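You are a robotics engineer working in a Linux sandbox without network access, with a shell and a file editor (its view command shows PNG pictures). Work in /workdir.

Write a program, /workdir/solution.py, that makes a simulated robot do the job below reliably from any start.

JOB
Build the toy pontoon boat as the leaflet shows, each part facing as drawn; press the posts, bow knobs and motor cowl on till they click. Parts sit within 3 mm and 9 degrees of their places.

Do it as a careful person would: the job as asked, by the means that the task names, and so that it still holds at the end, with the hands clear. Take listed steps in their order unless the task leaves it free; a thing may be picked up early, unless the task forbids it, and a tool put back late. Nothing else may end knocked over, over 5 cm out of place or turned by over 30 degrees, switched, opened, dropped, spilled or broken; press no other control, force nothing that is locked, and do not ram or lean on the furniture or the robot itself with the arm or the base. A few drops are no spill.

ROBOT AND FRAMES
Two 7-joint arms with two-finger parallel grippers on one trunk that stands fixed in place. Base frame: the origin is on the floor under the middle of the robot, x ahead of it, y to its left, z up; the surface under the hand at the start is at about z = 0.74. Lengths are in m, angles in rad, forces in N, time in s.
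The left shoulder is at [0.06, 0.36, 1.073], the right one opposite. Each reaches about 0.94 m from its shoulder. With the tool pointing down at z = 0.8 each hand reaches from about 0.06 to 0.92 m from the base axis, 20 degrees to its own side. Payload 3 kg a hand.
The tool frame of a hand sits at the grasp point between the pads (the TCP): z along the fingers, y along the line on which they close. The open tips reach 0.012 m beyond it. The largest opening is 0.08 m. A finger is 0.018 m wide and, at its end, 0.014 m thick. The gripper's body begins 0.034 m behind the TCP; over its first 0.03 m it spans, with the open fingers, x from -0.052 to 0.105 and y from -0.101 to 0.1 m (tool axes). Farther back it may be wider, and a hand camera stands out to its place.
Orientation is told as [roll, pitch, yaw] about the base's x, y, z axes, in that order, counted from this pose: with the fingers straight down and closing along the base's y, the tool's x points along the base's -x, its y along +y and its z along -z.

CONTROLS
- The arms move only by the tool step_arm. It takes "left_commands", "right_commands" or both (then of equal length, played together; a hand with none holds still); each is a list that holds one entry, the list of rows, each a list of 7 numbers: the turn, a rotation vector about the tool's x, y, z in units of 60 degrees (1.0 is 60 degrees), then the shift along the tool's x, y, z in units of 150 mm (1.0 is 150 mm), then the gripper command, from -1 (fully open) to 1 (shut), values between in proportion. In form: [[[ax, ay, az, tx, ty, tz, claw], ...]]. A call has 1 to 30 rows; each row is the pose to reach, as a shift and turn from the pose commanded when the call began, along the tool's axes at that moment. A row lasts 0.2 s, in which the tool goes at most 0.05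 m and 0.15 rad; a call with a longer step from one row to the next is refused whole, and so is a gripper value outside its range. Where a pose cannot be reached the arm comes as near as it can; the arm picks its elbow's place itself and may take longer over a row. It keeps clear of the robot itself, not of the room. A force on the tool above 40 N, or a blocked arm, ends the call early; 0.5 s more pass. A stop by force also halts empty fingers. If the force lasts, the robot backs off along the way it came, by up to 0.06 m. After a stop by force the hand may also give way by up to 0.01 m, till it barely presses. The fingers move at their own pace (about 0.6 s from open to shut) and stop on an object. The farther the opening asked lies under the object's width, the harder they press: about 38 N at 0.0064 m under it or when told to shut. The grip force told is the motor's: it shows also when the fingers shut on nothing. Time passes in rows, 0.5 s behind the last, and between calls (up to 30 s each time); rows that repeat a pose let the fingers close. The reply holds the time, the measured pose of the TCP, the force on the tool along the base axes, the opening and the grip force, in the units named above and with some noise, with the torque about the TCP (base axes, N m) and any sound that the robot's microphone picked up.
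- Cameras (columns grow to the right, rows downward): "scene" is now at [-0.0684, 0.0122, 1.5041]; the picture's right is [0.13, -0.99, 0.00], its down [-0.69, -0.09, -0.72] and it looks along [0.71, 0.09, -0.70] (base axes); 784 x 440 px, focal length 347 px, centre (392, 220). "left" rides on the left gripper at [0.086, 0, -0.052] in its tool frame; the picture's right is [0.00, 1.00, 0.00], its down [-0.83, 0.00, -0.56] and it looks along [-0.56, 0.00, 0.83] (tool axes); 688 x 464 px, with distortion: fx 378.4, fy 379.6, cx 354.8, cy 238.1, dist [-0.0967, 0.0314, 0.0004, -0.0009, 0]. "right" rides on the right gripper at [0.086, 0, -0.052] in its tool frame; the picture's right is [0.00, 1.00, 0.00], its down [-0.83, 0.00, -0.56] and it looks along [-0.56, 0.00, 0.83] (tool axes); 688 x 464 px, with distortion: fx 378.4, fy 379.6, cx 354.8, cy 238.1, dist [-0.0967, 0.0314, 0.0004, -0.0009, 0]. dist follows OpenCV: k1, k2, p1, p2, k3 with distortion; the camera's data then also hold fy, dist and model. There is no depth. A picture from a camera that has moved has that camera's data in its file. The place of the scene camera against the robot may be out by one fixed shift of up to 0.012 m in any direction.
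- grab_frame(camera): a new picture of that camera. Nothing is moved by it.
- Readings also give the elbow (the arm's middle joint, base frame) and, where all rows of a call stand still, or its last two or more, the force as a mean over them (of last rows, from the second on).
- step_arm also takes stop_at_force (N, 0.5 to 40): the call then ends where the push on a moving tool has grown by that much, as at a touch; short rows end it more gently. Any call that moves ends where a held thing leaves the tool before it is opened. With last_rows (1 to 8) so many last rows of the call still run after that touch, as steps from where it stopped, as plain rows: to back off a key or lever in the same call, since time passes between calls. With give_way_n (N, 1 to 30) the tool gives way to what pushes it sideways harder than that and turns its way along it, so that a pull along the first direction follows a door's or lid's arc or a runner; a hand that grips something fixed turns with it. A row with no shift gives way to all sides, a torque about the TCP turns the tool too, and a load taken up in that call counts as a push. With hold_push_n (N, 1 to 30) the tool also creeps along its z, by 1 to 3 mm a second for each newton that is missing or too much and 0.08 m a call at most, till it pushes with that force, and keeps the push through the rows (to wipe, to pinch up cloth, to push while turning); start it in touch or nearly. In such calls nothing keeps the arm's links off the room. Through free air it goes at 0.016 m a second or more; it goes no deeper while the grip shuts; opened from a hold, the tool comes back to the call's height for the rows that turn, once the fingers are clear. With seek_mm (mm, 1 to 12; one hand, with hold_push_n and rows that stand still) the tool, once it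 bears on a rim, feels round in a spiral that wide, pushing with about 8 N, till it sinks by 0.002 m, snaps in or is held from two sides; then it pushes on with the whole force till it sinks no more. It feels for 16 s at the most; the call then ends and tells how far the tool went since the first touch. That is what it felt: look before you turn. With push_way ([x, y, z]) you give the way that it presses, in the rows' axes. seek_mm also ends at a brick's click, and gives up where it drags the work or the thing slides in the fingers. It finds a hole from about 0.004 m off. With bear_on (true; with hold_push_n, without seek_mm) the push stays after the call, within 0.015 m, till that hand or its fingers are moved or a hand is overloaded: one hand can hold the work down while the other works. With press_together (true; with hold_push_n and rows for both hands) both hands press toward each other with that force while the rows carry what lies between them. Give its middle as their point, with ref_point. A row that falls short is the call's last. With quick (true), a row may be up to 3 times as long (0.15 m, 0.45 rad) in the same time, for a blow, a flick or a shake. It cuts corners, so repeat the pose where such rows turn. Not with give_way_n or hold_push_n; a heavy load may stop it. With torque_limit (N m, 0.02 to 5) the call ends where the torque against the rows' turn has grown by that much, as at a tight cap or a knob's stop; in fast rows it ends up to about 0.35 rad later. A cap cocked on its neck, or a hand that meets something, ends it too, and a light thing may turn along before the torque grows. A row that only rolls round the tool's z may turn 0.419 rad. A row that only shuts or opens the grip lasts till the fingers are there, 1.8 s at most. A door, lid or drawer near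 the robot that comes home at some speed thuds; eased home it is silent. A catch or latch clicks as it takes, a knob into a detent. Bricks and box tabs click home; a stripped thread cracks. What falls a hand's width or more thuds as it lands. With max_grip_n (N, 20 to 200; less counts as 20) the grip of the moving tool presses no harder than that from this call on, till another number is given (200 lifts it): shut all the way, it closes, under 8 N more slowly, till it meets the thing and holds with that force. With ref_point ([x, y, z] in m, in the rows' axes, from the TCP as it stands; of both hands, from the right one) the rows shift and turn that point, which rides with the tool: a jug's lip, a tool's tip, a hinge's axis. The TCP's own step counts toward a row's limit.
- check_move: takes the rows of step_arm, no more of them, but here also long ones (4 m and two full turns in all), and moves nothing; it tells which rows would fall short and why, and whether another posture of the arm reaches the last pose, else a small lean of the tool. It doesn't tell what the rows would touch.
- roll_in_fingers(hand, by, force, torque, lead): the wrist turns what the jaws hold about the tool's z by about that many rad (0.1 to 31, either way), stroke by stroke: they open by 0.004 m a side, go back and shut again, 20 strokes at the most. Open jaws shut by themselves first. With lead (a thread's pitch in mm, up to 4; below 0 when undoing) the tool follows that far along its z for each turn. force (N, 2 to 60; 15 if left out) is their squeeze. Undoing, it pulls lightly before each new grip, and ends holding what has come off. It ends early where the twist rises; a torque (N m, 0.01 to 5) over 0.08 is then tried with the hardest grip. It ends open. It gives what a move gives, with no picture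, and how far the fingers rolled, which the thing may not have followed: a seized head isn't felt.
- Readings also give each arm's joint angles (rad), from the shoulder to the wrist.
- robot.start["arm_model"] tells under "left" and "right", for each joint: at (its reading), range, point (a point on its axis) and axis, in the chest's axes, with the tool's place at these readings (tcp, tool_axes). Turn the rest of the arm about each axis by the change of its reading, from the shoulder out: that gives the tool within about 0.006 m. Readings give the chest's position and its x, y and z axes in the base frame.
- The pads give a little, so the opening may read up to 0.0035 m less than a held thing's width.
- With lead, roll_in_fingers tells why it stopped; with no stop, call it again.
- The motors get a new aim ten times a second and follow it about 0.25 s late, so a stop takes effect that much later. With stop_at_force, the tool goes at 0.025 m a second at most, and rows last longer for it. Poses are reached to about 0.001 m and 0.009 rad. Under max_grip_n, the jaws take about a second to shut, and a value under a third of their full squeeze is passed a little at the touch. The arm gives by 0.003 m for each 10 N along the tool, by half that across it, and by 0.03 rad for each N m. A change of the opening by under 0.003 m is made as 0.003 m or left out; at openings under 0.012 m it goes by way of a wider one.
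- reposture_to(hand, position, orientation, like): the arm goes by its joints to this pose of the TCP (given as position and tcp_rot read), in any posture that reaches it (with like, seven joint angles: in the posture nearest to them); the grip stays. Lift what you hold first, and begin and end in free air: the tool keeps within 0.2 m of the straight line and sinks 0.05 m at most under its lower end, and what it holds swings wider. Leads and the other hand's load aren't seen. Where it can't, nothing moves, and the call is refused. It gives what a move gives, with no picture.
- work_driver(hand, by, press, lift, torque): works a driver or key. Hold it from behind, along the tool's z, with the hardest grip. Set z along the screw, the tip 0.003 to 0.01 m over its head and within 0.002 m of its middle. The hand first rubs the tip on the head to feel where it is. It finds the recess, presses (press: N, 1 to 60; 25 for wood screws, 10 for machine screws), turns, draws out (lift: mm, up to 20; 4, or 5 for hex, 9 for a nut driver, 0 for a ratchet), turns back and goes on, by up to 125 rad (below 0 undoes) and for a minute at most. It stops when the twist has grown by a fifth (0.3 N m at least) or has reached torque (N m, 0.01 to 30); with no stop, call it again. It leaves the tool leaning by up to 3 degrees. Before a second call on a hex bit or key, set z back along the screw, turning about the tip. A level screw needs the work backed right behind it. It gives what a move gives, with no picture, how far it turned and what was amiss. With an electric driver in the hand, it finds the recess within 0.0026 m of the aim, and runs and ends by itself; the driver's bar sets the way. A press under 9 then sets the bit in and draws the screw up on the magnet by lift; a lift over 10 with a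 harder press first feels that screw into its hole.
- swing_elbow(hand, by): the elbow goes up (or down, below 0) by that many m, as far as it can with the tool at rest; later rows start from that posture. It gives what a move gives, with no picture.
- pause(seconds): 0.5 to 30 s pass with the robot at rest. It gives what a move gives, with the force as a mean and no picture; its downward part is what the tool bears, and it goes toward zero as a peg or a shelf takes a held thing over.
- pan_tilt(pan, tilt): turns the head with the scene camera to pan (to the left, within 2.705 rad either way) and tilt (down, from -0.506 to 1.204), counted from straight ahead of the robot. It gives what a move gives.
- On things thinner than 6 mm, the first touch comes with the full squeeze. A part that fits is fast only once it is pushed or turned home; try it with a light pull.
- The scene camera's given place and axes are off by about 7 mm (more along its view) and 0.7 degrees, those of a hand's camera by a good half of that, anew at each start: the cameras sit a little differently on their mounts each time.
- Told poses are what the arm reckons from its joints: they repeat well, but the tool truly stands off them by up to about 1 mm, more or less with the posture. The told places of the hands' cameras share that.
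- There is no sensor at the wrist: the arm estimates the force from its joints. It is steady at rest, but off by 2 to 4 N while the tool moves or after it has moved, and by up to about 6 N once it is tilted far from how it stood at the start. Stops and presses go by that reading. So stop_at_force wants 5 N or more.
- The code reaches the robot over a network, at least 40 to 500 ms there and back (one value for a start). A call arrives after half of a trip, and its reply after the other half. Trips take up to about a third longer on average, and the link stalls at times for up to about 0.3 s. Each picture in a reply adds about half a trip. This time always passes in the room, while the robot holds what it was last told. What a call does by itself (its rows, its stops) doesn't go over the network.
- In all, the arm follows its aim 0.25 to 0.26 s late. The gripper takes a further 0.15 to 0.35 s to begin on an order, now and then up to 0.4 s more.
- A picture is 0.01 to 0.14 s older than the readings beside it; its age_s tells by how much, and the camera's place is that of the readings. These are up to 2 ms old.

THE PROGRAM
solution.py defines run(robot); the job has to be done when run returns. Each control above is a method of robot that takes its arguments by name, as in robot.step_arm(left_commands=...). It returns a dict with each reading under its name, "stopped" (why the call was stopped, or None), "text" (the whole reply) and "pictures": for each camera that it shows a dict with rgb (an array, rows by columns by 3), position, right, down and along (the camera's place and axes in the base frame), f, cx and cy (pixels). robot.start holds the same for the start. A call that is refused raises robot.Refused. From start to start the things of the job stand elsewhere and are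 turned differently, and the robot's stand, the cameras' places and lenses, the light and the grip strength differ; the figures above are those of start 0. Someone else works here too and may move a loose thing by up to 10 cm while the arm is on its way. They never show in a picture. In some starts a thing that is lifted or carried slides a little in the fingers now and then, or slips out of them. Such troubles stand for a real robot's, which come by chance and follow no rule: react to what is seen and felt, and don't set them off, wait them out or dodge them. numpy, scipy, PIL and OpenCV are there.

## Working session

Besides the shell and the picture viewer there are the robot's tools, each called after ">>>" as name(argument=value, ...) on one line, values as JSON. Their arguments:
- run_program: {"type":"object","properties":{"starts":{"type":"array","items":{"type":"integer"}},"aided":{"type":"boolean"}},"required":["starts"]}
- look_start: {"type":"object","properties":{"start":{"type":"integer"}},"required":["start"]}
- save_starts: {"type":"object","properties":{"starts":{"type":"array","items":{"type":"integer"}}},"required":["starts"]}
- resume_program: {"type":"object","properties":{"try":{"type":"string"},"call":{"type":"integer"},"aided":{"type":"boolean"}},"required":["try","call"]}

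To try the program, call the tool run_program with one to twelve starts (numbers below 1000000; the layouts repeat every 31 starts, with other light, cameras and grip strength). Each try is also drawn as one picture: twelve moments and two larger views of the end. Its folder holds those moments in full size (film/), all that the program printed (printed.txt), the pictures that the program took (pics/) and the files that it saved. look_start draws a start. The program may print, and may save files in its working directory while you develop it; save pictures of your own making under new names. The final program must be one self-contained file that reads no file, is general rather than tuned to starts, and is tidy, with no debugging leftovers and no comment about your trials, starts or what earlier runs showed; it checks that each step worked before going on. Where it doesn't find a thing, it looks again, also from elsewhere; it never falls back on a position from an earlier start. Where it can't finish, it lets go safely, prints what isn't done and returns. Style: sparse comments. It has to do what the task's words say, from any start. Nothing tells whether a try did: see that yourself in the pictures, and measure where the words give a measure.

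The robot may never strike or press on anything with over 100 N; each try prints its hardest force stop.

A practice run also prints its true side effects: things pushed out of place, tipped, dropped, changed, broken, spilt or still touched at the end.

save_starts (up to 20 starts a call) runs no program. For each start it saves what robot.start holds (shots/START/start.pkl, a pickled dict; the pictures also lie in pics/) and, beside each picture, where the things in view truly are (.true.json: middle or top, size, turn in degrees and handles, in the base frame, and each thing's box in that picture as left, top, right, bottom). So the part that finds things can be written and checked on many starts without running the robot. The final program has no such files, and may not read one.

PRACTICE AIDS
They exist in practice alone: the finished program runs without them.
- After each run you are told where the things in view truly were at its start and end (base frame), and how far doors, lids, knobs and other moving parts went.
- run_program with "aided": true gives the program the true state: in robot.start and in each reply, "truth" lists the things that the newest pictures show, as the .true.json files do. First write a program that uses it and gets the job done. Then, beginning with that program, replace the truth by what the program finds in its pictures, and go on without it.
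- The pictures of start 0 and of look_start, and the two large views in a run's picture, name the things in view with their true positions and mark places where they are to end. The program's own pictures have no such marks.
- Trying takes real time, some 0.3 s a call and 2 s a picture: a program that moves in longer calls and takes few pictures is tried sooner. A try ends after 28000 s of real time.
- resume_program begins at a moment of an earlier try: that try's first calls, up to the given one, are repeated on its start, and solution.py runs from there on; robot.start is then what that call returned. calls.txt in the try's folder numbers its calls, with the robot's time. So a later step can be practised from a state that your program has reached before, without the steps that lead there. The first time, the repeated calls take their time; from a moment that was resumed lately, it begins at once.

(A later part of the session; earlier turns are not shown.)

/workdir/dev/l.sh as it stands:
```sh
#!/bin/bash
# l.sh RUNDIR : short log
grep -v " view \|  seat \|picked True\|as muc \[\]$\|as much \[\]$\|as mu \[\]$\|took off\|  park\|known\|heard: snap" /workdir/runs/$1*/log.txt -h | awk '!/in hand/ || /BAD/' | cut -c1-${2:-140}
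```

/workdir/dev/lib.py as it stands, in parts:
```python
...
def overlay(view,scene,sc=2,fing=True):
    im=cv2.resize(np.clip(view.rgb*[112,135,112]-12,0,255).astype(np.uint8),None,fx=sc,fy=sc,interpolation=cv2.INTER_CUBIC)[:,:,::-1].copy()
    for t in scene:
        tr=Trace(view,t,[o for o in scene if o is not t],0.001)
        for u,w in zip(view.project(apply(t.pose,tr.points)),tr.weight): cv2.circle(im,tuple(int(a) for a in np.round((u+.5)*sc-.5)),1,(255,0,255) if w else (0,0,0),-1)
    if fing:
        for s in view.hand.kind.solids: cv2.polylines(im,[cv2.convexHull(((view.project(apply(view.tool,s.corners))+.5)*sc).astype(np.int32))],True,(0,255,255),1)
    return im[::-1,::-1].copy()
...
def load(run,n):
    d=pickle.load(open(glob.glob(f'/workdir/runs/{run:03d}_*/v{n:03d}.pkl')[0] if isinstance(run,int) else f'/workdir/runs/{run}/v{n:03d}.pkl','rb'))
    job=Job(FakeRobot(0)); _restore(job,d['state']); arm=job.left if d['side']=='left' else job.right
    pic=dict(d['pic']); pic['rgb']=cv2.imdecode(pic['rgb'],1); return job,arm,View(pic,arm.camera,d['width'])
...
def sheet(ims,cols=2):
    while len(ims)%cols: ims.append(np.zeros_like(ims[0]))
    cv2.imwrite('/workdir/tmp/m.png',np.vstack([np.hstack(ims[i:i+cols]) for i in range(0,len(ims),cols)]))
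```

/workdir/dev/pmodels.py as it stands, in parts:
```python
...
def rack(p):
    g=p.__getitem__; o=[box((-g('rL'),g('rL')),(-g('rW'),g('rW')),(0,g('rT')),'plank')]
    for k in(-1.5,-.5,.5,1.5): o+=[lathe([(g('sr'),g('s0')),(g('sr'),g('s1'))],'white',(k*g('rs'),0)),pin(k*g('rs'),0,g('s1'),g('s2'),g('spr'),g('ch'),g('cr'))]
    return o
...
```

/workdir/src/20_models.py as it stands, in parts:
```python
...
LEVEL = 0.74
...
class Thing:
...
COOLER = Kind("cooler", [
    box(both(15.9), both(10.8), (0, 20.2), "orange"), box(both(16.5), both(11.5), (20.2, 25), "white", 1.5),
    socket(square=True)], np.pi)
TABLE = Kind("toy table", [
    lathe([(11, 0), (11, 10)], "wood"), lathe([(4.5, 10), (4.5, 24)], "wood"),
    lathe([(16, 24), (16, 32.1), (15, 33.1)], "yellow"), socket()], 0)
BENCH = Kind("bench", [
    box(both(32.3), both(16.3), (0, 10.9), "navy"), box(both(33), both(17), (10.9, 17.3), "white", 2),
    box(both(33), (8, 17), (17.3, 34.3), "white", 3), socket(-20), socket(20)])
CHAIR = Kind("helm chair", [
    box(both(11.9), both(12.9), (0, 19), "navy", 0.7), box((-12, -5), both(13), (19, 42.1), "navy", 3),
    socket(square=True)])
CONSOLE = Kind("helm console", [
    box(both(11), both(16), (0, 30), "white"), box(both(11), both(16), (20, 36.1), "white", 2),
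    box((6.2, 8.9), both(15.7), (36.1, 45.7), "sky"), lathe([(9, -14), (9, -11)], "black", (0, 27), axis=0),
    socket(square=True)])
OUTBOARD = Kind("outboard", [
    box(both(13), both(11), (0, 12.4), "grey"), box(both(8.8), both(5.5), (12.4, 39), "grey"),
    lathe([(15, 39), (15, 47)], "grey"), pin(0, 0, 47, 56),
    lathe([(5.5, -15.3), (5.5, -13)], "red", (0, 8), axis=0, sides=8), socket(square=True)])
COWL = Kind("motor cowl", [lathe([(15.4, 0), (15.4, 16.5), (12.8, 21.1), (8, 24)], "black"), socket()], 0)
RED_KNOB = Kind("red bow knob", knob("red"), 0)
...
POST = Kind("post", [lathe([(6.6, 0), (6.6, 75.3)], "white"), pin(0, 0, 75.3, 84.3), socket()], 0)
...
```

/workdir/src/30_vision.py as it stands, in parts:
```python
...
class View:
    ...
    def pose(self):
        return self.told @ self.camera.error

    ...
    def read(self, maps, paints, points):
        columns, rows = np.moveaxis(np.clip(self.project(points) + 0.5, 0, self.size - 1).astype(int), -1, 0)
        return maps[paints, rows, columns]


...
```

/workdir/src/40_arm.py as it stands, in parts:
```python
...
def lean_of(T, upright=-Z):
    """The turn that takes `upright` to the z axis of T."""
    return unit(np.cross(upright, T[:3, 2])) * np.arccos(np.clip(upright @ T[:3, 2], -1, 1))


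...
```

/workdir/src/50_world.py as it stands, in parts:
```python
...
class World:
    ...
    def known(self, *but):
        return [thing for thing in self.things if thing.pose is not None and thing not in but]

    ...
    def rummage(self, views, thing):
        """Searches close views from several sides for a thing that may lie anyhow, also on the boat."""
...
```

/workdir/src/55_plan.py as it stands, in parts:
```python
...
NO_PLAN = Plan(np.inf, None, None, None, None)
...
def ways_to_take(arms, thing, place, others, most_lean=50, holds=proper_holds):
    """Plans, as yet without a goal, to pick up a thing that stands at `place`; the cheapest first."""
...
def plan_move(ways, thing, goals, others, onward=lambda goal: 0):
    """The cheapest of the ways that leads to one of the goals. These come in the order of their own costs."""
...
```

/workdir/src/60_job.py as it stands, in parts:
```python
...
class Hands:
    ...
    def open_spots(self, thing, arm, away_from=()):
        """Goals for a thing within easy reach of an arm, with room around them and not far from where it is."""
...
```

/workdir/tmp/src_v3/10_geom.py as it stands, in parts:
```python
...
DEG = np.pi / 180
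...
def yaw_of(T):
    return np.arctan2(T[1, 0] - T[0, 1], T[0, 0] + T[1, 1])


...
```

>>> run_program(starts=[8,10,11,33,36,37])

```text
start 8: the program ran to its end; ended at 1413 s after 755 calls; force stops 0; side effects: none; picture: runs/019_start8/film.png
truly, at the start (base frame, m): boat hull middle [0.793, 0.173, 0.768], turned -96.0 degrees; middle plank middle [0.71, 0.409, 0.749], turned -1.0 degrees; red edged plank middle [0.73, 0.611, 0.749], turned 12.0 degrees; green edged plank middle [0.727, 0.482, 0.749], turned -1.0 degrees; toy bench middle [0.679, -0.059, 0.757], turned -89.0 degrees; toy bench middle [0.762, -0.065, 0.757], turned -94.0 degrees; toy bench middle [0.859, -0.101, 0.757], turned -114.0 degrees; helm console middle [0.793, -0.142, 0.763], turned -100.0 degrees; helm chair middle [0.843, -0.225, 0.761], turned -105.0 degrees; toy table middle [0.672, -0.186, 0.756], turned -102.0 degrees; toy cooler middle [0.919, -0.247, 0.752], turned -84.0 degrees; toy outboard middle [0.772, -0.243, 0.768], turned -107.0 degrees; boat canopy middle [0.609, 0.225, 0.75], turned 7.0 degrees; motor cowl middle [0.691, -0.261, 0.752], turned -67.0 degrees; red bow knob middle [0.546, -0.124, 0.748], turned -61.0 degrees; green bow knob middle [0.622, -0.075, 0.748], turned -118.0 degrees
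truly, at the end (base frame, m): boat hull middle [0.703, 0.251, 0.768], turned -10.0 degrees; middle plank middle [0.711, 0.249, 0.787], turned -10.0 degrees; red edged plank middle [0.72, 0.298, 0.787], turned -10.0 degrees; green edged plank middle [0.703, 0.2, 0.787], turned -10.0 degrees; toy bench middle [0.662, 0.31, 0.804], turned -10.0 degrees; toy bench middle [0.778, 0.291, 0.804], turned -10.0 degrees; toy bench middle [0.759, 0.188, 0.804], turned 170.0 degrees; helm console middle [0.668, 0.208, 0.81], turned -10.0 degrees; helm chair middle [0.625, 0.216, 0.808], turned -10.0 degrees; toy table middle [0.769, 0.239, 0.803], turned -111.0 degrees; toy cooler middle [0.633, 0.263, 0.799], turned 170.0 degrees; toy outboard middle [0.55, 0.278, 0.78], turned -10.0 degrees; boat canopy middle [0.652, 0.26, 0.873], turned -10.0 degrees; motor cowl middle [0.55, 0.278, 0.811], turned 102.0 degrees; red bow knob middle [0.832, 0.287, 0.796], turned -78.0 degrees; green bow knob middle [0.812, 0.172, 0.796], turned 162.0 degrees

start 10: the program ran to its end; ended at 1303 s after 746 calls; force stops 0; side effects: none; picture: runs/019_start10/film.png
truly, at the start (base frame, m): boat hull middle [0.779, 0.176, 0.768], turned -91.0 degrees; middle plank middle [0.713, 0.401, 0.749], turned 6.0 degrees; red edged plank middle [0.667, 0.586, 0.749], turned -8.0 degrees; green edged plank middle [0.779, 0.486, 0.749], turned 3.0 degrees; toy bench middle [0.688, -0.093, 0.757], turned -97.0 degrees; toy bench middle [0.775, -0.077, 0.757], turned -79.0 degrees; toy bench middle [0.848, -0.103, 0.757], turned -62.0 degrees; helm console middle [0.782, -0.142, 0.763], turned -97.0 degrees; helm chair middle [0.787, -0.196, 0.761], turned -125.0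 degrees; toy table middle [0.639, -0.204, 0.756], turned -100.0 degrees; toy cooler middle [0.885, -0.212, 0.752], turned -117.0 degrees; toy outboard middle [0.777, -0.251, 0.768], turned -89.0 degrees; boat canopy middle [0.603, 0.261, 0.75], turned -1.0 degrees; motor cowl middle [0.581, -0.251, 0.752], turned -110.0 degrees; red bow knob middle [0.637, -0.119, 0.748], turned -92.0 degrees; green bow knob middle [0.661, -0.261, 0.748], turned -87.0 degrees
truly, at the end (base frame, m): boat hull middle [0.702, 0.161, 0.768], turned 95.0 degrees; middle plank middle [0.701, 0.169, 0.787], turned 95.0 degrees; red edged plank middle [0.651, 0.164, 0.787], turned 95.0 degrees; green edged plank middle [0.751, 0.174, 0.787], turned 95.0 degrees; toy bench middle [0.655, 0.104, 0.804], turned 95.0 degrees; toy bench middle [0.644, 0.221, 0.804], turned 95.0 degrees; toy bench middle [0.747, 0.231, 0.804], turned -85.0 degrees; toy table middle [0.695, 0.226, 0.803], turned -6.0 degrees; toy cooler middle [0.708, 0.089, 0.799], turned -84.0 degrees; toy outboard middle [0.716, 0.007, 0.78], turned 95.0 degrees; boat canopy middle [0.706, 0.109, 0.873], turned -85.0 degrees; motor cowl middle [0.716, 0.007, 0.811], turned -23.0 degrees; canopy post middle [0.769, 0.062, 0.829], turned -85.0 degrees; canopy post middle [0.654, 0.051, 0.829], turned -84.0 degrees; canopy post middle [0.76, 0.167, 0.829], turned -85.0 degrees; canopy post middle [0.644, 0.157, 0.829], turned -85.0 degrees

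start 11: the program ran to its end; ended at 1417 s after 730 calls; force stops 0; side effects: none; picture: runs/019_start11/film.png
truly, at the start (base frame, m): boat hull middle [0.799, 0.136, 0.768], turned -96.0 degrees; middle plank middle [0.756, 0.371, 0.749], turned -3.0 degrees; red edged plank middle [0.669, 0.576, 0.749], turned 2.0 degrees; green edged plank middle [0.725, 0.494, 0.749], turned -2.0 degrees; toy bench middle [0.642, -0.129, 0.757], turned -89.0 degrees; toy bench middle [0.712, -0.126, 0.757], turned -98.0 degrees; toy bench middle [0.845, -0.121, 0.757], turned -75.0 degrees; helm console middle [0.837, -0.201, 0.763], turned -72.0 degrees; helm chair middle [0.782, -0.199, 0.761], turned -112.0 degrees; toy table middle [0.649, -0.224, 0.756], turned -69.0 degrees; toy cooler middle [0.889, -0.218, 0.752], turned -101.0 degrees; toy outboard middle [0.754, -0.308, 0.768], turned -98.0 degrees; boat canopy middle [0.625, 0.245, 0.75], turned -3.0 degrees; motor cowl middle [0.707, -0.251, 0.752], turned -65.0 degrees; red bow knob middle [0.668, -0.05, 0.748], turned -105.0 degrees; green bow knob middle [0.591, -0.135, 0.748], turned -67.0 degrees
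truly, at the end (base frame, m): boat hull middle [0.696, 0.231, 0.768], turned -9.0 degrees; middle plank middle [0.705, 0.23, 0.787], turned -9.0 degrees; red edged plank middle [0.713, 0.279, 0.787], turned -9.0 degrees; green edged plank middle [0.696, 0.18, 0.787], turned -9.0 degrees; toy bench middle [0.654, 0.291, 0.804], turned -10.0 degrees; toy bench middle [0.77, 0.271, 0.804], turned -9.0 degrees; toy bench middle [0.753, 0.169, 0.804], turned 170.0 degrees; helm console middle [0.661, 0.188, 0.81], turned -10.0 degrees; helm chair middle [0.619, 0.195, 0.808], turned -10.0 degrees; toy table middle [0.763, 0.221, 0.803], turned 100.0 degrees; toy cooler middle [0.626, 0.243, 0.799], turned -10.0 degrees; toy outboard middle [0.544, 0.257, 0.78], turned -9.0 degrees; boat canopy middle [0.645, 0.24, 0.873], turned 171.0 degrees; motor cowl middle [0.544, 0.257, 0.811], turned 112.0 degrees; red bow knob middle [0.826, 0.269, 0.796], turned -75.0 degrees; green bow knob middle [0.806, 0.154, 0.796], turned 45.0 degrees

start 33: the program ran to its end; ended at 524 s after 264 calls; force stops 0; side effects: none; picture: runs/019_start33/film.png
truly, at the start (base frame, m): boat hull middle [0.803, 0.179, 0.768], turned -86.0 degrees; middle plank middle [0.746, 0.408, 0.749], turned -5.0 degrees; red edged plank middle [0.757, 0.625, 0.749], turned 16.0 degrees; green edged plank middle [0.658, 0.496, 0.749], turned -3.0 degrees; toy bench middle [0.675, -0.064, 0.757], turned -58.0 degrees; toy bench middle [0.638, 0.024, 0.757], turned -100.0 degrees; toy bench middle [0.756, -0.117, 0.757], turned -102.0 degrees; helm console middle [0.849, -0.106, 0.763], turned -78.0 degrees; helm chair middle [0.648, -0.137, 0.761], turned -92.0 degrees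; toy table middle [0.746, -0.233, 0.756], turned -67.0 degrees; toy cooler middle [0.867, -0.285, 0.752], turned -93.0 degrees; toy outboard middle [0.765, -0.298, 0.768], turned -69.0 degrees; boat canopy middle [0.626, 0.238, 0.75], turned 2.0 degrees; motor cowl middle [0.671, -0.269, 0.752], turned -117.0 degrees; red bow knob middle [0.579, -0.111, 0.748], turned -62.0 degrees; green bow knob middle [0.547, -0.151, 0.748], turned -114.0 degrees
truly, at the end (base frame, m): boat hull middle [0.679, 0.217, 0.768], turned -35.0 degrees; middle plank middle [0.686, 0.212, 0.787], turned -35.0 degrees; red edged plank middle [0.715, 0.253, 0.787], turned -35.0 degrees; green edged plank middle [0.657, 0.171, 0.787], turned -35.0 degrees; toy bench middle [0.675, -0.064, 0.757], turned -58.0 degrees; toy bench middle [0.587, 0.049, 0.757], turned -86.0 degrees; toy bench middle [0.756, -0.117, 0.757], turned -102.0 degrees; helm console middle [0.849, -0.106, 0.763], turned -78.0 degrees; helm chair middle [0.648, -0.137, 0.761], turned -92.0 degrees; toy table middle [0.733, 0.179, 0.803], turned 73.0 degrees; toy cooler middle [0.62, 0.258, 0.799], turned 145.0 degrees; toy outboard middle [0.765, -0.298, 0.768], turned -69.0 degrees; boat canopy middle [0.605, 0.742, 0.75], turned -90.0 degrees; motor cowl middle [0.671, -0.269, 0.752], turned -117.0 degrees; red bow knob middle [0.579, -0.111, 0.748], turned -62.0 degrees; green bow knob middle [0.547, -0.151, 0.748], turned -114.0 degrees
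Stopped, as there is no way to move the bench. Not mounted: bench, bench, bench, helm chair, helm console, outboard, green bow knob, red bow knob, motor cowl, post, post, post, post, canopy.

start 36: the program ran to its end; ended at 1509 s after 797 calls; force stops 0; side effects: none; picture: runs/019_start36/film.png
truly, at the start (base frame, m): boat hull middle [0.774, 0.12, 0.768], turned -90.0 degrees; middle plank middle [0.735, 0.406, 0.749], turned 1.0 degrees; red edged plank middle [0.734, 0.624, 0.749], turned 5.0 degrees; green edged plank middle [0.662, 0.486, 0.749], turned -2.0 degrees; toy bench middle [0.643, -0.124, 0.757], turned -105.0 degrees; toy bench middle [0.753, -0.11, 0.757], turned -79.0 degrees; toy bench middle [0.811, -0.102, 0.757], turned -88.0 degrees; helm console middle [0.809, -0.18, 0.763], turned -76.0 degrees; helm chair middle [0.738, -0.202, 0.761], turned -118.0 degrees; toy table middle [0.67, -0.211, 0.756], turned -96.0 degrees; toy cooler middle [0.821, -0.245, 0.752], turned -89.0 degrees; toy outboard middle [0.763, -0.282, 0.768], turned -64.0 degrees; boat canopy middle [0.615, 0.28, 0.75], turned -4.0 degrees; motor cowl middle [0.614, -0.232, 0.752], turned -76.0 degrees; red bow knob middle [0.565, -0.125, 0.748], turned -87.0 degrees; green bow knob middle [0.583, -0.056, 0.748], turned -96.0 degrees
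truly, at the end (base frame, m): boat hull middle [0.694, 0.273, 0.768], turned 0.0 degrees; middle plank middle [0.703, 0.273, 0.787], turned 0.0 degrees; red edged plank middle [0.703, 0.323, 0.787], turned 0.0 degrees; green edged plank middle [0.702, 0.223, 0.787], turned 0.0 degrees; toy bench middle [0.643, 0.325, 0.804], turned 0.0 degrees; toy bench middle [0.761, 0.325, 0.804], turned -1.0 degrees; toy bench middle [0.76, 0.22, 0.804], turned 180.0 degrees; helm console middle [0.666, 0.225, 0.81], turned 0.0 degrees; helm chair middle [0.623, 0.225, 0.808], turned 0.0 degrees; toy table middle [0.76, 0.273, 0.803], turned -66.0 degrees; toy cooler middle [0.623, 0.273, 0.799], turned 0.0 degrees; toy outboard middle [0.539, 0.274, 0.78], turned 0.0 degrees; boat canopy middle [0.643, 0.273, 0.873], turned 180.0 degrees; motor cowl middle [0.539, 0.274, 0.811], turned -66.0 degrees; red bow knob middle [0.816, 0.33, 0.796], turned -75.0 degrees; green bow knob middle [0.815, 0.214, 0.796], turned -34.0 degrees

start 37: the program ran to its end; ended at 966 s after 443 calls; force stops 3, the hardest at 40 N; side effects: none; picture: runs/019_start37/film.png
truly, at the start (base frame, m): boat hull middle [0.832, 0.168, 0.768], turned -85.0 degrees; middle plank middle [0.699, 0.403, 0.749], turned -1.0 degrees; red edged plank middle [0.792, 0.619, 0.749], turned -24.0 degrees; green edged plank middle [0.764, 0.488, 0.749], turned -3.0 degrees; toy bench middle [0.679, -0.09, 0.757], turned -94.0 degrees; toy bench middle [0.756, -0.075, 0.757], turned -92.0 degrees; toy bench middle [0.862, -0.059, 0.757], turned -102.0 degrees; helm console middle [0.866, -0.212, 0.763], turned -115.0 degrees; helm chair middle [0.761, -0.215, 0.761], turned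 -105.0 degrees; toy table middle [0.669, -0.239, 0.756], turned -67.0 degrees; toy cooler middle [0.807, -0.234, 0.752], turned -97.0 degrees; toy outboard middle [0.749, -0.302, 0.768], turned -88.0 degrees; boat canopy middle [0.62, 0.273, 0.75], turned -11.0 degrees; motor cowl middle [0.556, -0.259, 0.752], turned -84.0 degrees; red bow knob middle [0.717, -0.206, 0.748], turned -121.0 degrees; green bow knob middle [0.675, -0.184, 0.748], turned -102.0 degrees
truly, at the end (base frame, m): boat hull middle [0.696, 0.25, 0.768], turned -10.0 degrees; middle plank middle [0.705, 0.249, 0.787], turned -10.0 degrees; red edged plank middle [0.703, 0.387, 0.748], turned -12.0 degrees; green edged plank middle [0.764, 0.488, 0.749], turned -3.0 degrees; toy bench middle [0.679, -0.09, 0.757], turned -94.0 degrees; toy bench middle [0.756, -0.075, 0.757], turned -92.0 degrees; toy bench middle [0.862, -0.059, 0.757], turned -102.0 degrees; helm console middle [0.866, -0.212, 0.763], turned -115.0 degrees; helm chair middle [0.761, -0.215, 0.761], turned -105.0 degrees; toy table middle [0.669, -0.239, 0.756], turned -67.0 degrees; toy cooler middle [0.807, -0.234, 0.752], turned -97.0 degrees; toy outboard middle [0.749, -0.302, 0.768], turned -88.0 degrees; boat canopy middle [0.585, 0.608, 0.75], turned 0.0 degrees; motor cowl middle [0.556, -0.259, 0.752], turned -84.0 degrees; red bow knob middle [0.717, -0.206, 0.748], turned -121.0 degrees; green bow knob middle [0.675, -0.184, 0.748], turned -102.0 degrees
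Stopped, as the red edged plank can't be picked up. Not mounted: red edged plank, green edged plank, cooler, toy table, bench, bench, bench, helm chair, helm console, outboard, green bow knob, red bow knob, motor cowl, post, post, post, post, canopy.
```

```bash
cd /workdir; for s in 8 10 11 36; do echo == $s; dev/l.sh 019_start$s 150 | grep -v "check True\|push 10 N to -\?[0-2]\.\|STEP\|\] pick \|push 26" | head -24; done; echo == 33; dev/l.sh 019_start33 170 | tail -22 | head -14; echo == 37;  dev/l.sh 019_start37 190 | head -50
```

```text
== 8
[114]    push 10 N to 11.9 False
[286]    push 10 N to 4.4 False
[432]    push 10 N to 7.4 False
[530]    push 10 N to 7.4 False
[537]    push 10 N to 7.8 False
[545]    push 10 N to 10.2 False
== 10
[176]    picked False w 49.0 [0.8 2.7 0.3]
[180]    picked False w 49.0 [0.1 1.3 2.5]
[361]    push 10 N to 8.3 False
[368]    push 10 N to 8.4 False
[376]    push 10 N to 8.8 False
== 11
[29] HUNT post rack
[42]    rummaged 18 2 post rack True [591.  24. 786.] [0. 0. 1.] 0.88/0.87 0.75/0.78 0.89/0.84
[285]    push 10 N to 9.2 False
== 36
[29] HUNT bench
[36]    rummaged 16 9 bench False [ 495. -283.  757.] [0. 0. 1.] 0.88/0.06 0.11/0.05 0.83/0.21
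[46]    rummaged 21 9 bench False [ 495. -204.  757.] [0. 0. 1.] 0.72/0.29 0.12/0.06 0.90/0.44
[53]    rummaged 24 9 bench False [ 495. -204.  757.] [0. 0. 1.] 0.71/0.28 0.12/0.07 0.90/0.39
[62]    rummaged 28 9 bench True [ 812. -102.  757.] [0. 0. 1.] 0.89/0.89 0.88/0.75 0.86/0.95
[167]    push 10 N to 8.6 False
[218] TROUBLE the boat has been moved
[219]     step_arm stopped in row 7 (left hand): the held thing left the tool; the comman []
[219] TROUBLE the cooler has slipped out
[220] HUNT cooler
[227]    rummaged 60 9 cooler True [631. 389. 753.] [0. 0. 1.] 0.74/0.94 0.74/0.92 0.70/0.93
[277]    picked False w 48.2 [-1.  -1.9  0.2]
[515]    push 10 N to 8.7 False
[628]    push 31 N to 0.5 True
[703]    push 10 N to 6.2 False
[711]    push 10 N to 6.7 False
== 33
[191]    check True [-0.03  0.28  1.13] [-0.39  0.16 -0.25] sh1.00 c0.93 p0.92 e0.98 f0.96
[191] STEP 4 toy table
[191] pick toy table right at [ 746. -233.  740.] yaw 0 cost 2.54 lean 0 open 48 grip [ 0.  0. 28.] to [ 555. -235.  740.] -60
[212] pick toy table left at [ 555. -235.  740.] yaw 120 cost 0.14 lean 0 open 48 grip [ 0.  0. 28.] to [733. 177. 787.] -35
[235]    push 10 N to 0.1 False
[239]    check True [-0.18  0.15  0.  ] [ 0.31 -0.3  -0.  ] sh1.00 c0.99 p0.96 e0.95 f0.95
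[239] STEP 5 bench
[239] pick bench left at [638.  23. 740.] yaw -100 cost 2.81 lean 0 open 80 grip [-0. -9. 15.] to [775. 465. 740.] -60
[250]     step_arm stopped in row 6 (left hand): the held thing left the tool; the comman []
[250] TROUBLE the bench has slipped out
[251] STEP 5 bench
[251] HUNT bench
[258]    rummaged 55 5 bench True [586.  47. 757.] [0.   1.   0.05] 0.79/0.77 0.87/0.87 0.79/0.79
[258] TROUBLE there is no way to move the bench
== 37
[29] pick canopy left at [620. 274. 740.] yaw 169 cost 6.11 lean 0 open 40 grip [ 0.  0. 20.] to [585. 610. 740.] 180
[49] pick hull left at [833. 160. 740.] yaw -85 cost 1.36 lean 10 open 34 grip [-7.    0.   39.38] to [705. 250. 740.] -10
[67] STEP 0 middle plank
[67] pick middle plank left at [699. 404. 740.] yaw -1 cost 1.23 lean 10 open 65 grip [-30.     0.    16.38] to [705. 250. 778.] -10
[89]    push 10 N to -0.6 False
[93]    check True [ 0.29 -0.07  0.28] [0.02 0.03 0.04] sh0.79 c0.85 p0.24 e0.96 f0.43
[93] STEP 1 red edged plank
[93] pick red edged plank left at [793. 621. 740.] yaw -24 cost 0.32 lean 0 open 65 grip [ 0.  0. 15.] to [713. 299. 785.] -10
[105]     step_arm stopped in row 16 (left hand): the held thing left the tool; the comma []
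[105] TROUBLE the red edged plank has slipped out
[106] STEP 1 red edged plank
[106] HUNT red edged plank
[113]    rummaged 29 4 red edged plank True [729. 373. 758.] [-0.   -0.4   0.92] 0.88/0.89 0.92/0.90 0.93/0.89
[113] pick red edged plank left at [730. 377. 750.] yaw 164 cost 5.79 lean 0 open 22 grip [38.  2. 22.] to [700. 770. 740.] 0
[127]    picked False w 21.9 [-0.1 -0.8 -2. ]
[127] pick red edged plank left at [730. 377. 750.] yaw 164 cost 5.79 lean 0 open 22 grip [38.  2. 22.] to [700. 770. 740.] 0
[131]    picked False w 21.9 [-1.  -0.3 -1.9]
[131] HUNT red edged plank
[138]    rummaged 35 4 red edged plank True [728. 393. 757.] [0.   0.34 0.94] 0.89/0.92 0.87/0.91 0.89/0.89
[138] pick red edged plank left at [728. 390. 749.] yaw 164 cost 6.13 lean 0 open 22 grip [38.  2. 22.] to [700. 770. 740.] 180
[153]    picked False w 21.9 [-0.2  0.  -0.2]
[153] pick red edged plank left at [727. 391. 749.] yaw 164 cost 6.13 lean 0 open 22 grip [38.  2. 22.] to [700. 770. 740.] 180
[168]    picked False w 21.9 [-1.1  1.  -1.1]
[168] pick red edged plank left at [724. 391. 749.] yaw 164 cost 6.53 lean 0 open 22 grip [38.  2. 22.] to [700. 770. 740.] 180
[178]     step_arm stopped in row 8 (left hand): the force on the tool passed its limit a []
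[179]    picked False w 21.9 [-1.  -1.  -1.3]
[179] TROUBLE the red edged plank can't be picked up
[180] STEP 1 red edged plank
[180] pick red edged plank left at [723. 389. 749.] yaw 165 cost 6.54 lean 0 open 22 grip [38.  2. 22.] to [700. 770. 740.] 180
[195]    picked False w 21.9 [-1.5  0.7 -2.5]
[195] pick red edged plank left at [723. 389. 749.] yaw 165 cost 6.94 lean 0 open 22 grip [38.  2. 22.] to [700. 770. 740.] 180
[205]    picked False w 21.9 [-1.5 -0.7 -0.3]
[205] pick red edged plank left at [722. 389. 749.] yaw 165 cost 6.94 lean 0 open 22 grip [38.  2. 22.] to [700. 770. 740.] 180
[216]    picked False w 21.9 [-0.6  0.5 -0.6]
[216] pick red edged plank left at [724. 386. 749.] yaw 166 cost 7.35 lean 0 open 22 grip [38.  2. 22.] to [700. 770. 740.] 180
[227]    picked False w 21.9 [-1.2 -0.8 -1.6]
[227] pick red edged plank left at [725. 388. 749.] yaw 166 cost 7.34 lean 0 open 22 grip [38.  2. 22.] to [700. 770. 740.] 180
[242]    picked False w 21.9 [-0.6  0.1 -2. ]
[242] TROUBLE the red edged plank can't be picked up
[243] STEP 1 red edged plank
[243] pick red edged plank left at [726. 388. 749.] yaw 166 cost 7.74 lean 0 open 22 grip [38.  2. 22.] to [700. 770. 740.] 180
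[258]    picked False w 21.9 [-1.1  0.2  0.4]
[258] pick red edged plank left at [722. 388. 749.] yaw 166 cost 7.74 lean 0 open 22 grip [38.  2. 22.] to [700. 770. 740.] 180
[271]    picked False w 21.9 [ 0.1 -1.5 -2. ]
[271] pick red edged plank left at [724. 387. 749.] yaw 166 cost 8.14 lean 0 open 22 grip [38.  2. 22.] to [700. 770. 740.] 180
[284]    picked False w 21.9 [-0.4  1.  -1.7]
[284] pick red edged plank left at [718. 390. 749.] yaw 166 cost 8.13 lean 0 open 22 grip [38.  2. 22.] to [700. 770. 740.] 180
[299]    picked False w 21.9 [-1.   0.7 -1.9]
[299] pick red edged plank left at [713. 391. 749.] yaw 166 cost 8.53 lean 0 open 22 grip [38.  2. 22.] to [700. 770. 740.] 180
[313]     step_arm stopped in row 1 (left hand): the force on the tool passed its limit a []
```

```bash
cd /workdir && cat > tmp/t.py <<'EOF'
exec(open('/workdir/dev/lib.py').read())
ims=[]
for run,ns,last in (('019_start33',(53,54,55),None),('019_start37',(27,29,31),30)):
    for n in ns:
        job,arm,v=load(run,n); ims.append(overlay(v,load(run,last)[0].world.known(job.world.leaflet)[1:] if last else [],.75,False))
sheet(ims,3)
EOF
timeout 250 python3 tmp/t.py; sed -n '/\[113\]/,/\[180\]/p' runs/019_start37/log.txt | cut -c1-200 | head -40
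```

```text
[113] view 29 left [715.1 299.9 992.9] q [-0.72  0.64  1.    1.7  -0.59  1.14 -2.97] w 79.7 cpu 71
[113]    rummaged 29 4 red edged plank True [729. 373. 758.] [-0.   -0.4   0.92] 0.88/0.89 0.92/0.90 0.93/0.89
[113] pick red edged plank left at [730. 377. 750.] yaw 164 cost 5.79 lean 0 open 22 grip [38.  2. 22.] to [700. 770. 740.] 0
[116] view 30 left [689.9 375.9 859.7] q [-0.13  0.53  0.11  1.91 -0.08  0.71  1.33] w 22.1 cpu 80
[121] view 31 left [690.8 376.  804.1] q [-0.11  0.64  0.09  1.89 -0.09  0.61  1.34] w 22.1 cpu 81
[127]    picked False w 21.9 [-0.1 -0.8 -2. ]
[127] pick red edged plank left at [730. 377. 750.] yaw 164 cost 5.79 lean 0 open 22 grip [38.  2. 22.] to [700. 770. 740.] 0
[130] view 32 left [690.  376.8 859.2] q [-0.66  0.66  0.68  1.88 -0.57  0.8  -1.51] w 21.9 cpu 82
[131]    picked False w 21.9 [-1.  -0.3 -1.9]
[131] HUNT red edged plank
[133] view 33 left [729.7 373.8 992.8] q [-0.66  0.57  0.78  1.66 -0.44  1.1  -1.67] w 79.7 cpu 84
[135] view 34 left [728.6 372.7 992.4] q [-0.38  0.47  0.43  1.66 -0.22  1.06  0.29] w 79.7 cpu 85
[138] view 35 left [730.  373.2 993.2] q [-0.83  0.71  1.03  1.63 -0.64  1.18 -3.06] w 79.7 cpu 86
[138]    rummaged 35 4 red edged plank True [728. 393. 757.] [0.   0.34 0.94] 0.89/0.92 0.87/0.91 0.89/0.89
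[138] pick red edged plank left at [728. 390. 749.] yaw 164 cost 6.13 lean 0 open 22 grip [38.  2. 22.] to [700. 770. 740.] 180
[141] view 36 left [692.9 406.  859.9] q [-0.21  0.54  0.15  1.9  -0.12  0.7   1.3 ] w 22.7 cpu 96
[146] view 37 left [691.7 406.1 805.6] q [-0.2   0.64  0.13  1.88 -0.13  0.62  1.31] w 22.7 cpu 96
[153]    picked False w 21.9 [-0.2  0.  -0.2]
[153] pick red edged plank left at [727. 391. 749.] yaw 164 cost 6.13 lean 0 open 22 grip [38.  2. 22.] to [700. 770. 740.] 180
[156] view 38 left [692.9 407.8 860. ] q [-0.73  0.69  0.72  1.86 -0.6   0.83 -1.54] w 21.9 cpu 98
[161] view 39 left [688.5 406.6 805.3] q [-0.68  0.78  0.64  1.85 -0.67  0.74 -1.5 ] w 21.9 cpu 98
[168]    picked False w 21.9 [-1.1  1.  -1.1]
[168] pick red edged plank left at [724. 391. 749.] yaw 164 cost 6.53 lean 0 open 22 grip [38.  2. 22.] to [700. 770. 740.] 180
[169] view 40 left [689.7 406.1 859.8] q [-0.74  0.68  0.72  1.88 -0.61  0.81 -1.53] w 21.9 cpu 100
[174] view 41 left [688.2 404.1 806.7] q [-0.68  0.77  0.64  1.86 -0.67  0.74 -1.49] w 21.9 cpu 100
[178]     step_arm stopped in row 8 (left hand): the force on the tool passed its limit a []
[179]    picked False w 21.9 [-1.  -1.  -1.3]
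[179] TROUBLE the red edged plank can't be picked up
[180] STEP 1 red edged plank
```

View /workdir/tmp/m.png

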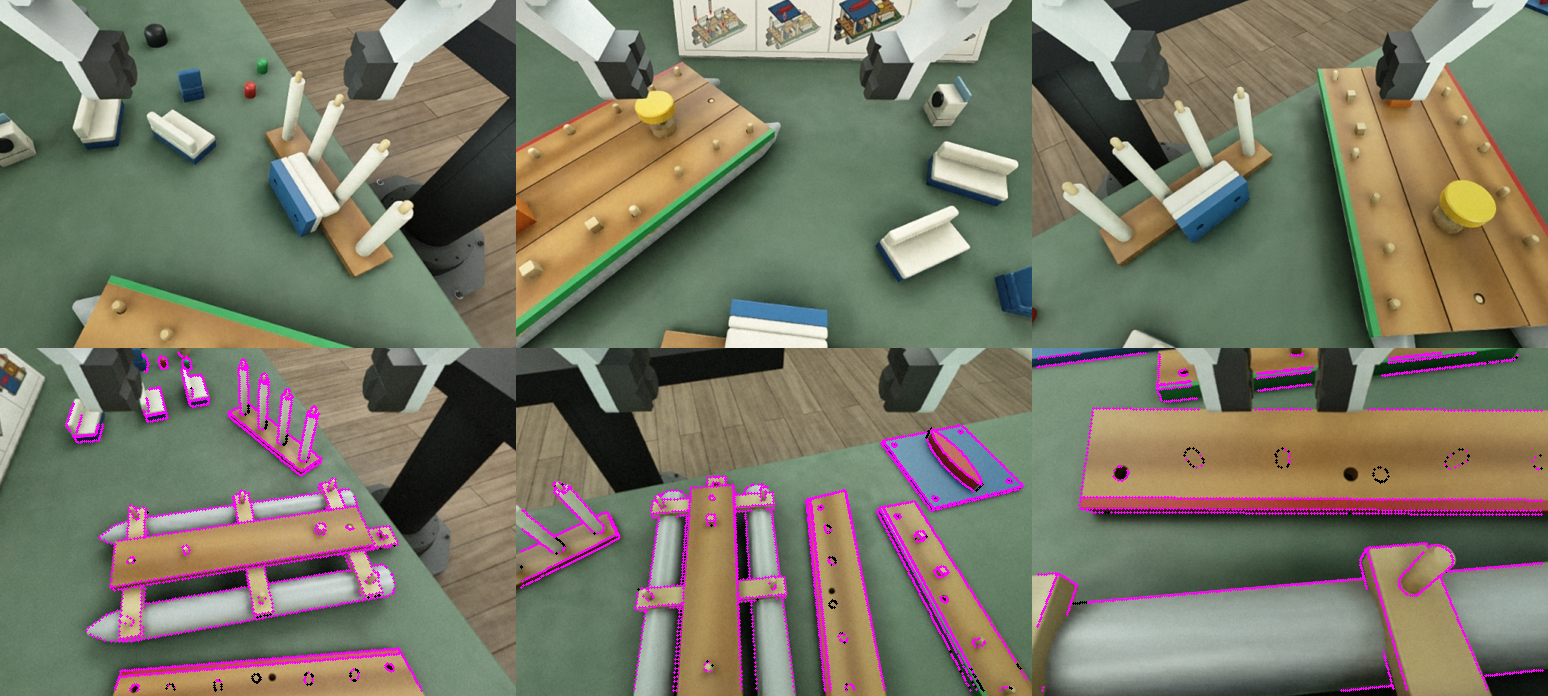

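```bash
cd /workdir
cat > tmp/t.py <<'EOF'
exec(open('/workdir/dev/lib.py').read())
L=[load('019_start33',n) for n in (53,54,55)]; job=L[-1][0]; w=job.world; t=w.things[5]
print(w.rummage([l[2] for l in L],t),t.pose)
for h in (proper_holds,rough_holds):
  for name,oth in (('all',w.known(t)),('norack',w.known(t,w.rack)),('noboat',w.known(t,w.boat)),('none',[])):
    ways=ways_to_take(job.arms,t,t.pose,oth,holds=h); print(h.__name__,name,len(ways),[(round(float(x.cost),1),x.arm.side[0],round(x.grip.width*1e3),(lean_of(t.pose@x.grip.pose)/DEG).round()[:2].tolist()) for x in ways[:4]])
print(w.rack.pose[:3,3],yaw_of(w.rack.pose)/DEG)
EOF
timeout 250 python3 tmp/t.py
cat > dev/t_right.py <<'EOF'
# can every rest of every kind be righted on an open spot?
exec(open('/workdir/dev/lib.py').read())
job,arm,v=load('019_start11',120); w=job.world; w.things=[w.leaflet,w.boat,w.rack]
for k in [globals()[n] for n in sys.argv[1:]] or (COOLER,TABLE,BENCH,CHAIR,CONSOLE,OUTBOARD,COWL,RED_KNOB,POST):
    for rest,tip in k.rests:
        if rest[2,2]>.99: continue
        out=[]
        for yaw in (0.3,2.2):
            t=Thing(k,pose((.66,-.12,LEVEL),yaw*Z)@rest); oth=w.known(); t0=time.time()
            plan=min([NO_PLAN]+[plan_move(ways,t,job.open_spots(t,a),oth) for a in job.arms if (ways:=ways_to_take([a],t,t.pose,oth))],key=lambda p:p.cost)
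            out.append('NONE' if plan is NO_PLAN else '%s w%.0f lean %.0f->%.0f up %s %.0fs'%(plan.arm.side[0],plan.grip.width*1e3,np.linalg.norm(lean_of(t.pose@plan.grip.pose))/DEG,np.linalg.norm(lean_of(plan.goal@plan.grip.pose))/DEG,plan.goal[2,:3].round(2),time.time()-t0))
        print(k.name,rest[2,:3].round(2),round(tip/DEG),out,flush=True)
EOF
timeout 560 python3 dev/t_right.py
```

```text
True [[ 0.064  0.054 -0.996  0.603]
 [-0.998  0.003 -0.064  0.048]
 [ 0.     0.999  0.054  0.756]
 [ 0.     0.     0.     1.   ]]
proper_holds all 0 []
proper_holds norack 84 [(0.8, 'l', 66, [0.0, 0.0]), (0.8, 'r', 66, [0.0, 0.0]), (0.8, 'l', 66, [0.0, 0.0]), (0.8, 'r', 66, [0.0, 0.0])]
proper_holds noboat 3 [(3.8, 'l', 66, [-3.0, 40.0]), (4.0, 'l', 66, [-2.0, 30.0]), (4.0, 'r', 66, [-2.0, 30.0])]
proper_holds none 103 [(0.8, 'l', 66, [0.0, 0.0]), (0.8, 'r', 66, [0.0, 0.0]), (0.8, 'l', 66, [0.0, 0.0]), (0.8, 'r', 66, [0.0, 0.0])]
rough_holds all 0 []
rough_holds norack 217 [(1.7, 'l', 35, [-0.0, 0.0]), (1.7, 'r', 35, [-0.0, 0.0]), (2.1, 'l', 35, [-0.0, 0.0]), (2.1, 'r', 35, [-0.0, 0.0])]
rough_holds noboat 2 [(6.4, 'l', 66, [-3.0, 40.0]), (7.0, 'l', 66, [-3.0, 50.0])]
rough_holds none 263 [(1.7, 'l', 35, [-0.0, 0.0]), (1.7, 'r', 35, [-0.0, 0.0]), (2.1, 'l', 35, [-0.0, 0.0]), (2.1, 'r', 35, [-0.0, 0.0])]
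[0.562 0.042 0.74 ] 93.80663164188444
cooler [-1.    0.    0.03] 37 ['r w23 lean 20->48 up [-0.34  0.    0.94] 11s', 'r w23 lean 20->33 up [-0.57  0.    0.82] 11s']
cooler [1.   0.   0.03] 37 ['NONE', 'r w23 lean 20->48 up [0.34 0.   0.94] 9s']
cooler [-0.  0. -1.] 52 ['r w23 lean 20->47 up [-0.92  0.   -0.4 ] 57s', 'r w23 lean 20->47 up [ 0.92  0.   -0.4 ] 35s']
cooler [ 0.   -1.    0.03] 48 ['r w33 lean 20->33 up [ 0.   -0.57  0.82] 11s', 'l w33 lean 50->28 up [ 0.   -0.17  0.98] 2s']
cooler [0.   1.   0.03] 48 ['r w33 lean 20->48 up [0.   0.34 0.94] 10s', 'r w33 lean 20->48 up [0.   0.34 0.94] 7s']
toy table [-0.98  0.    0.2 ] 25 ['r w32 lean 20->48 up [-0.17  0.    0.98] 4s', 'NONE']
toy table [ 0.  0. -1.] 49 ['NONE', 'NONE']
bench [-0.  0. -1.] 55 ['r w34 lean 30->53 up [-0.99  0.   -0.12] 29s', 'r w34 lean 30->53 up [ 0.99  0.   -0.12] 22s']
bench [1.   0.   0.05] 17 ['NONE', 'r w9 lean 50->32 up [0.09 0.   1.  ] 1s']
bench [-1.    0.    0.05] 17 ['r w9 lean 30->52 up [-0.09  0.    1.  ] 3s', 'NONE']
bench [0.   1.   0.05] 16 ['r w66 lean 20->47 up [0.   0.34 0.94] 9s', 'r w66 lean 20->47 up [0.   0.34 0.94] 5s']
bench [ 0.   -1.    0.05] 38 ['l w66 lean 0->47 up [ 0.   -0.64  0.77] 9s', 'l w66 lean 50->27 up [ 0.   -0.17  0.98] 4s']
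bench [ 0.    0.55 -0.83] 46 ['r w66 lean 20->40 up [0.   1.   0.05] 15s', 'r w66 lean 30->25 up [ 0.    1.   -0.03] 6s']
helm chair [1. 0. 0.] 56 ['NONE', 'r w26 lean 20->50 up [0.34 0.   0.94] 4s']
helm chair [-1.  0.  0.] 18 ['r w26 lean 20->50 up [-0.34  0.    0.94] 4s', 'NONE']
helm chair [-0.79  0.   -0.62] 23 ['r w26 lean 0->38 up [-1.  0.  0.] 5s', 'r w26 lean 10->23 up [-1.    0.   -0.09] 10s']
helm chair [0. 1. 0.] 48 ['r w7 lean 20->50 up [0.   0.34 0.94] 6s', 'r w7 lean 20->50 up [0.   0.34 0.94] 5s']
helm chair [ 0. -1.  0.] 48 ['NONE', 'r w7 lean 20->50 up [ 0.   -0.34  0.94] 5s']
helm chair [-0. -0. -1.] 24 ['r w26 lean 30->40 up [ 0.94  0.   -0.34] 29s', 'r w26 lean 0->42 up [-0.67  0.   -0.74] 33s']
helm console [ 0.43  0.   -0.9 ] 16 ['r w32 lean 30->51 up [-0.82  0.   -0.57] 31s', 'r w32 lean 30->44 up [0.99 0.   0.16] 20s']
helm console [-1.  0.  0.] 54 ['r w32 lean 30->50 up [-0.17  0.    0.98] 5s', 'NONE']
helm console [0.99 0.   0.16] 18 ['NONE', 'r w32 lean 20->51 up [0.17 0.   0.98] 6s']
```

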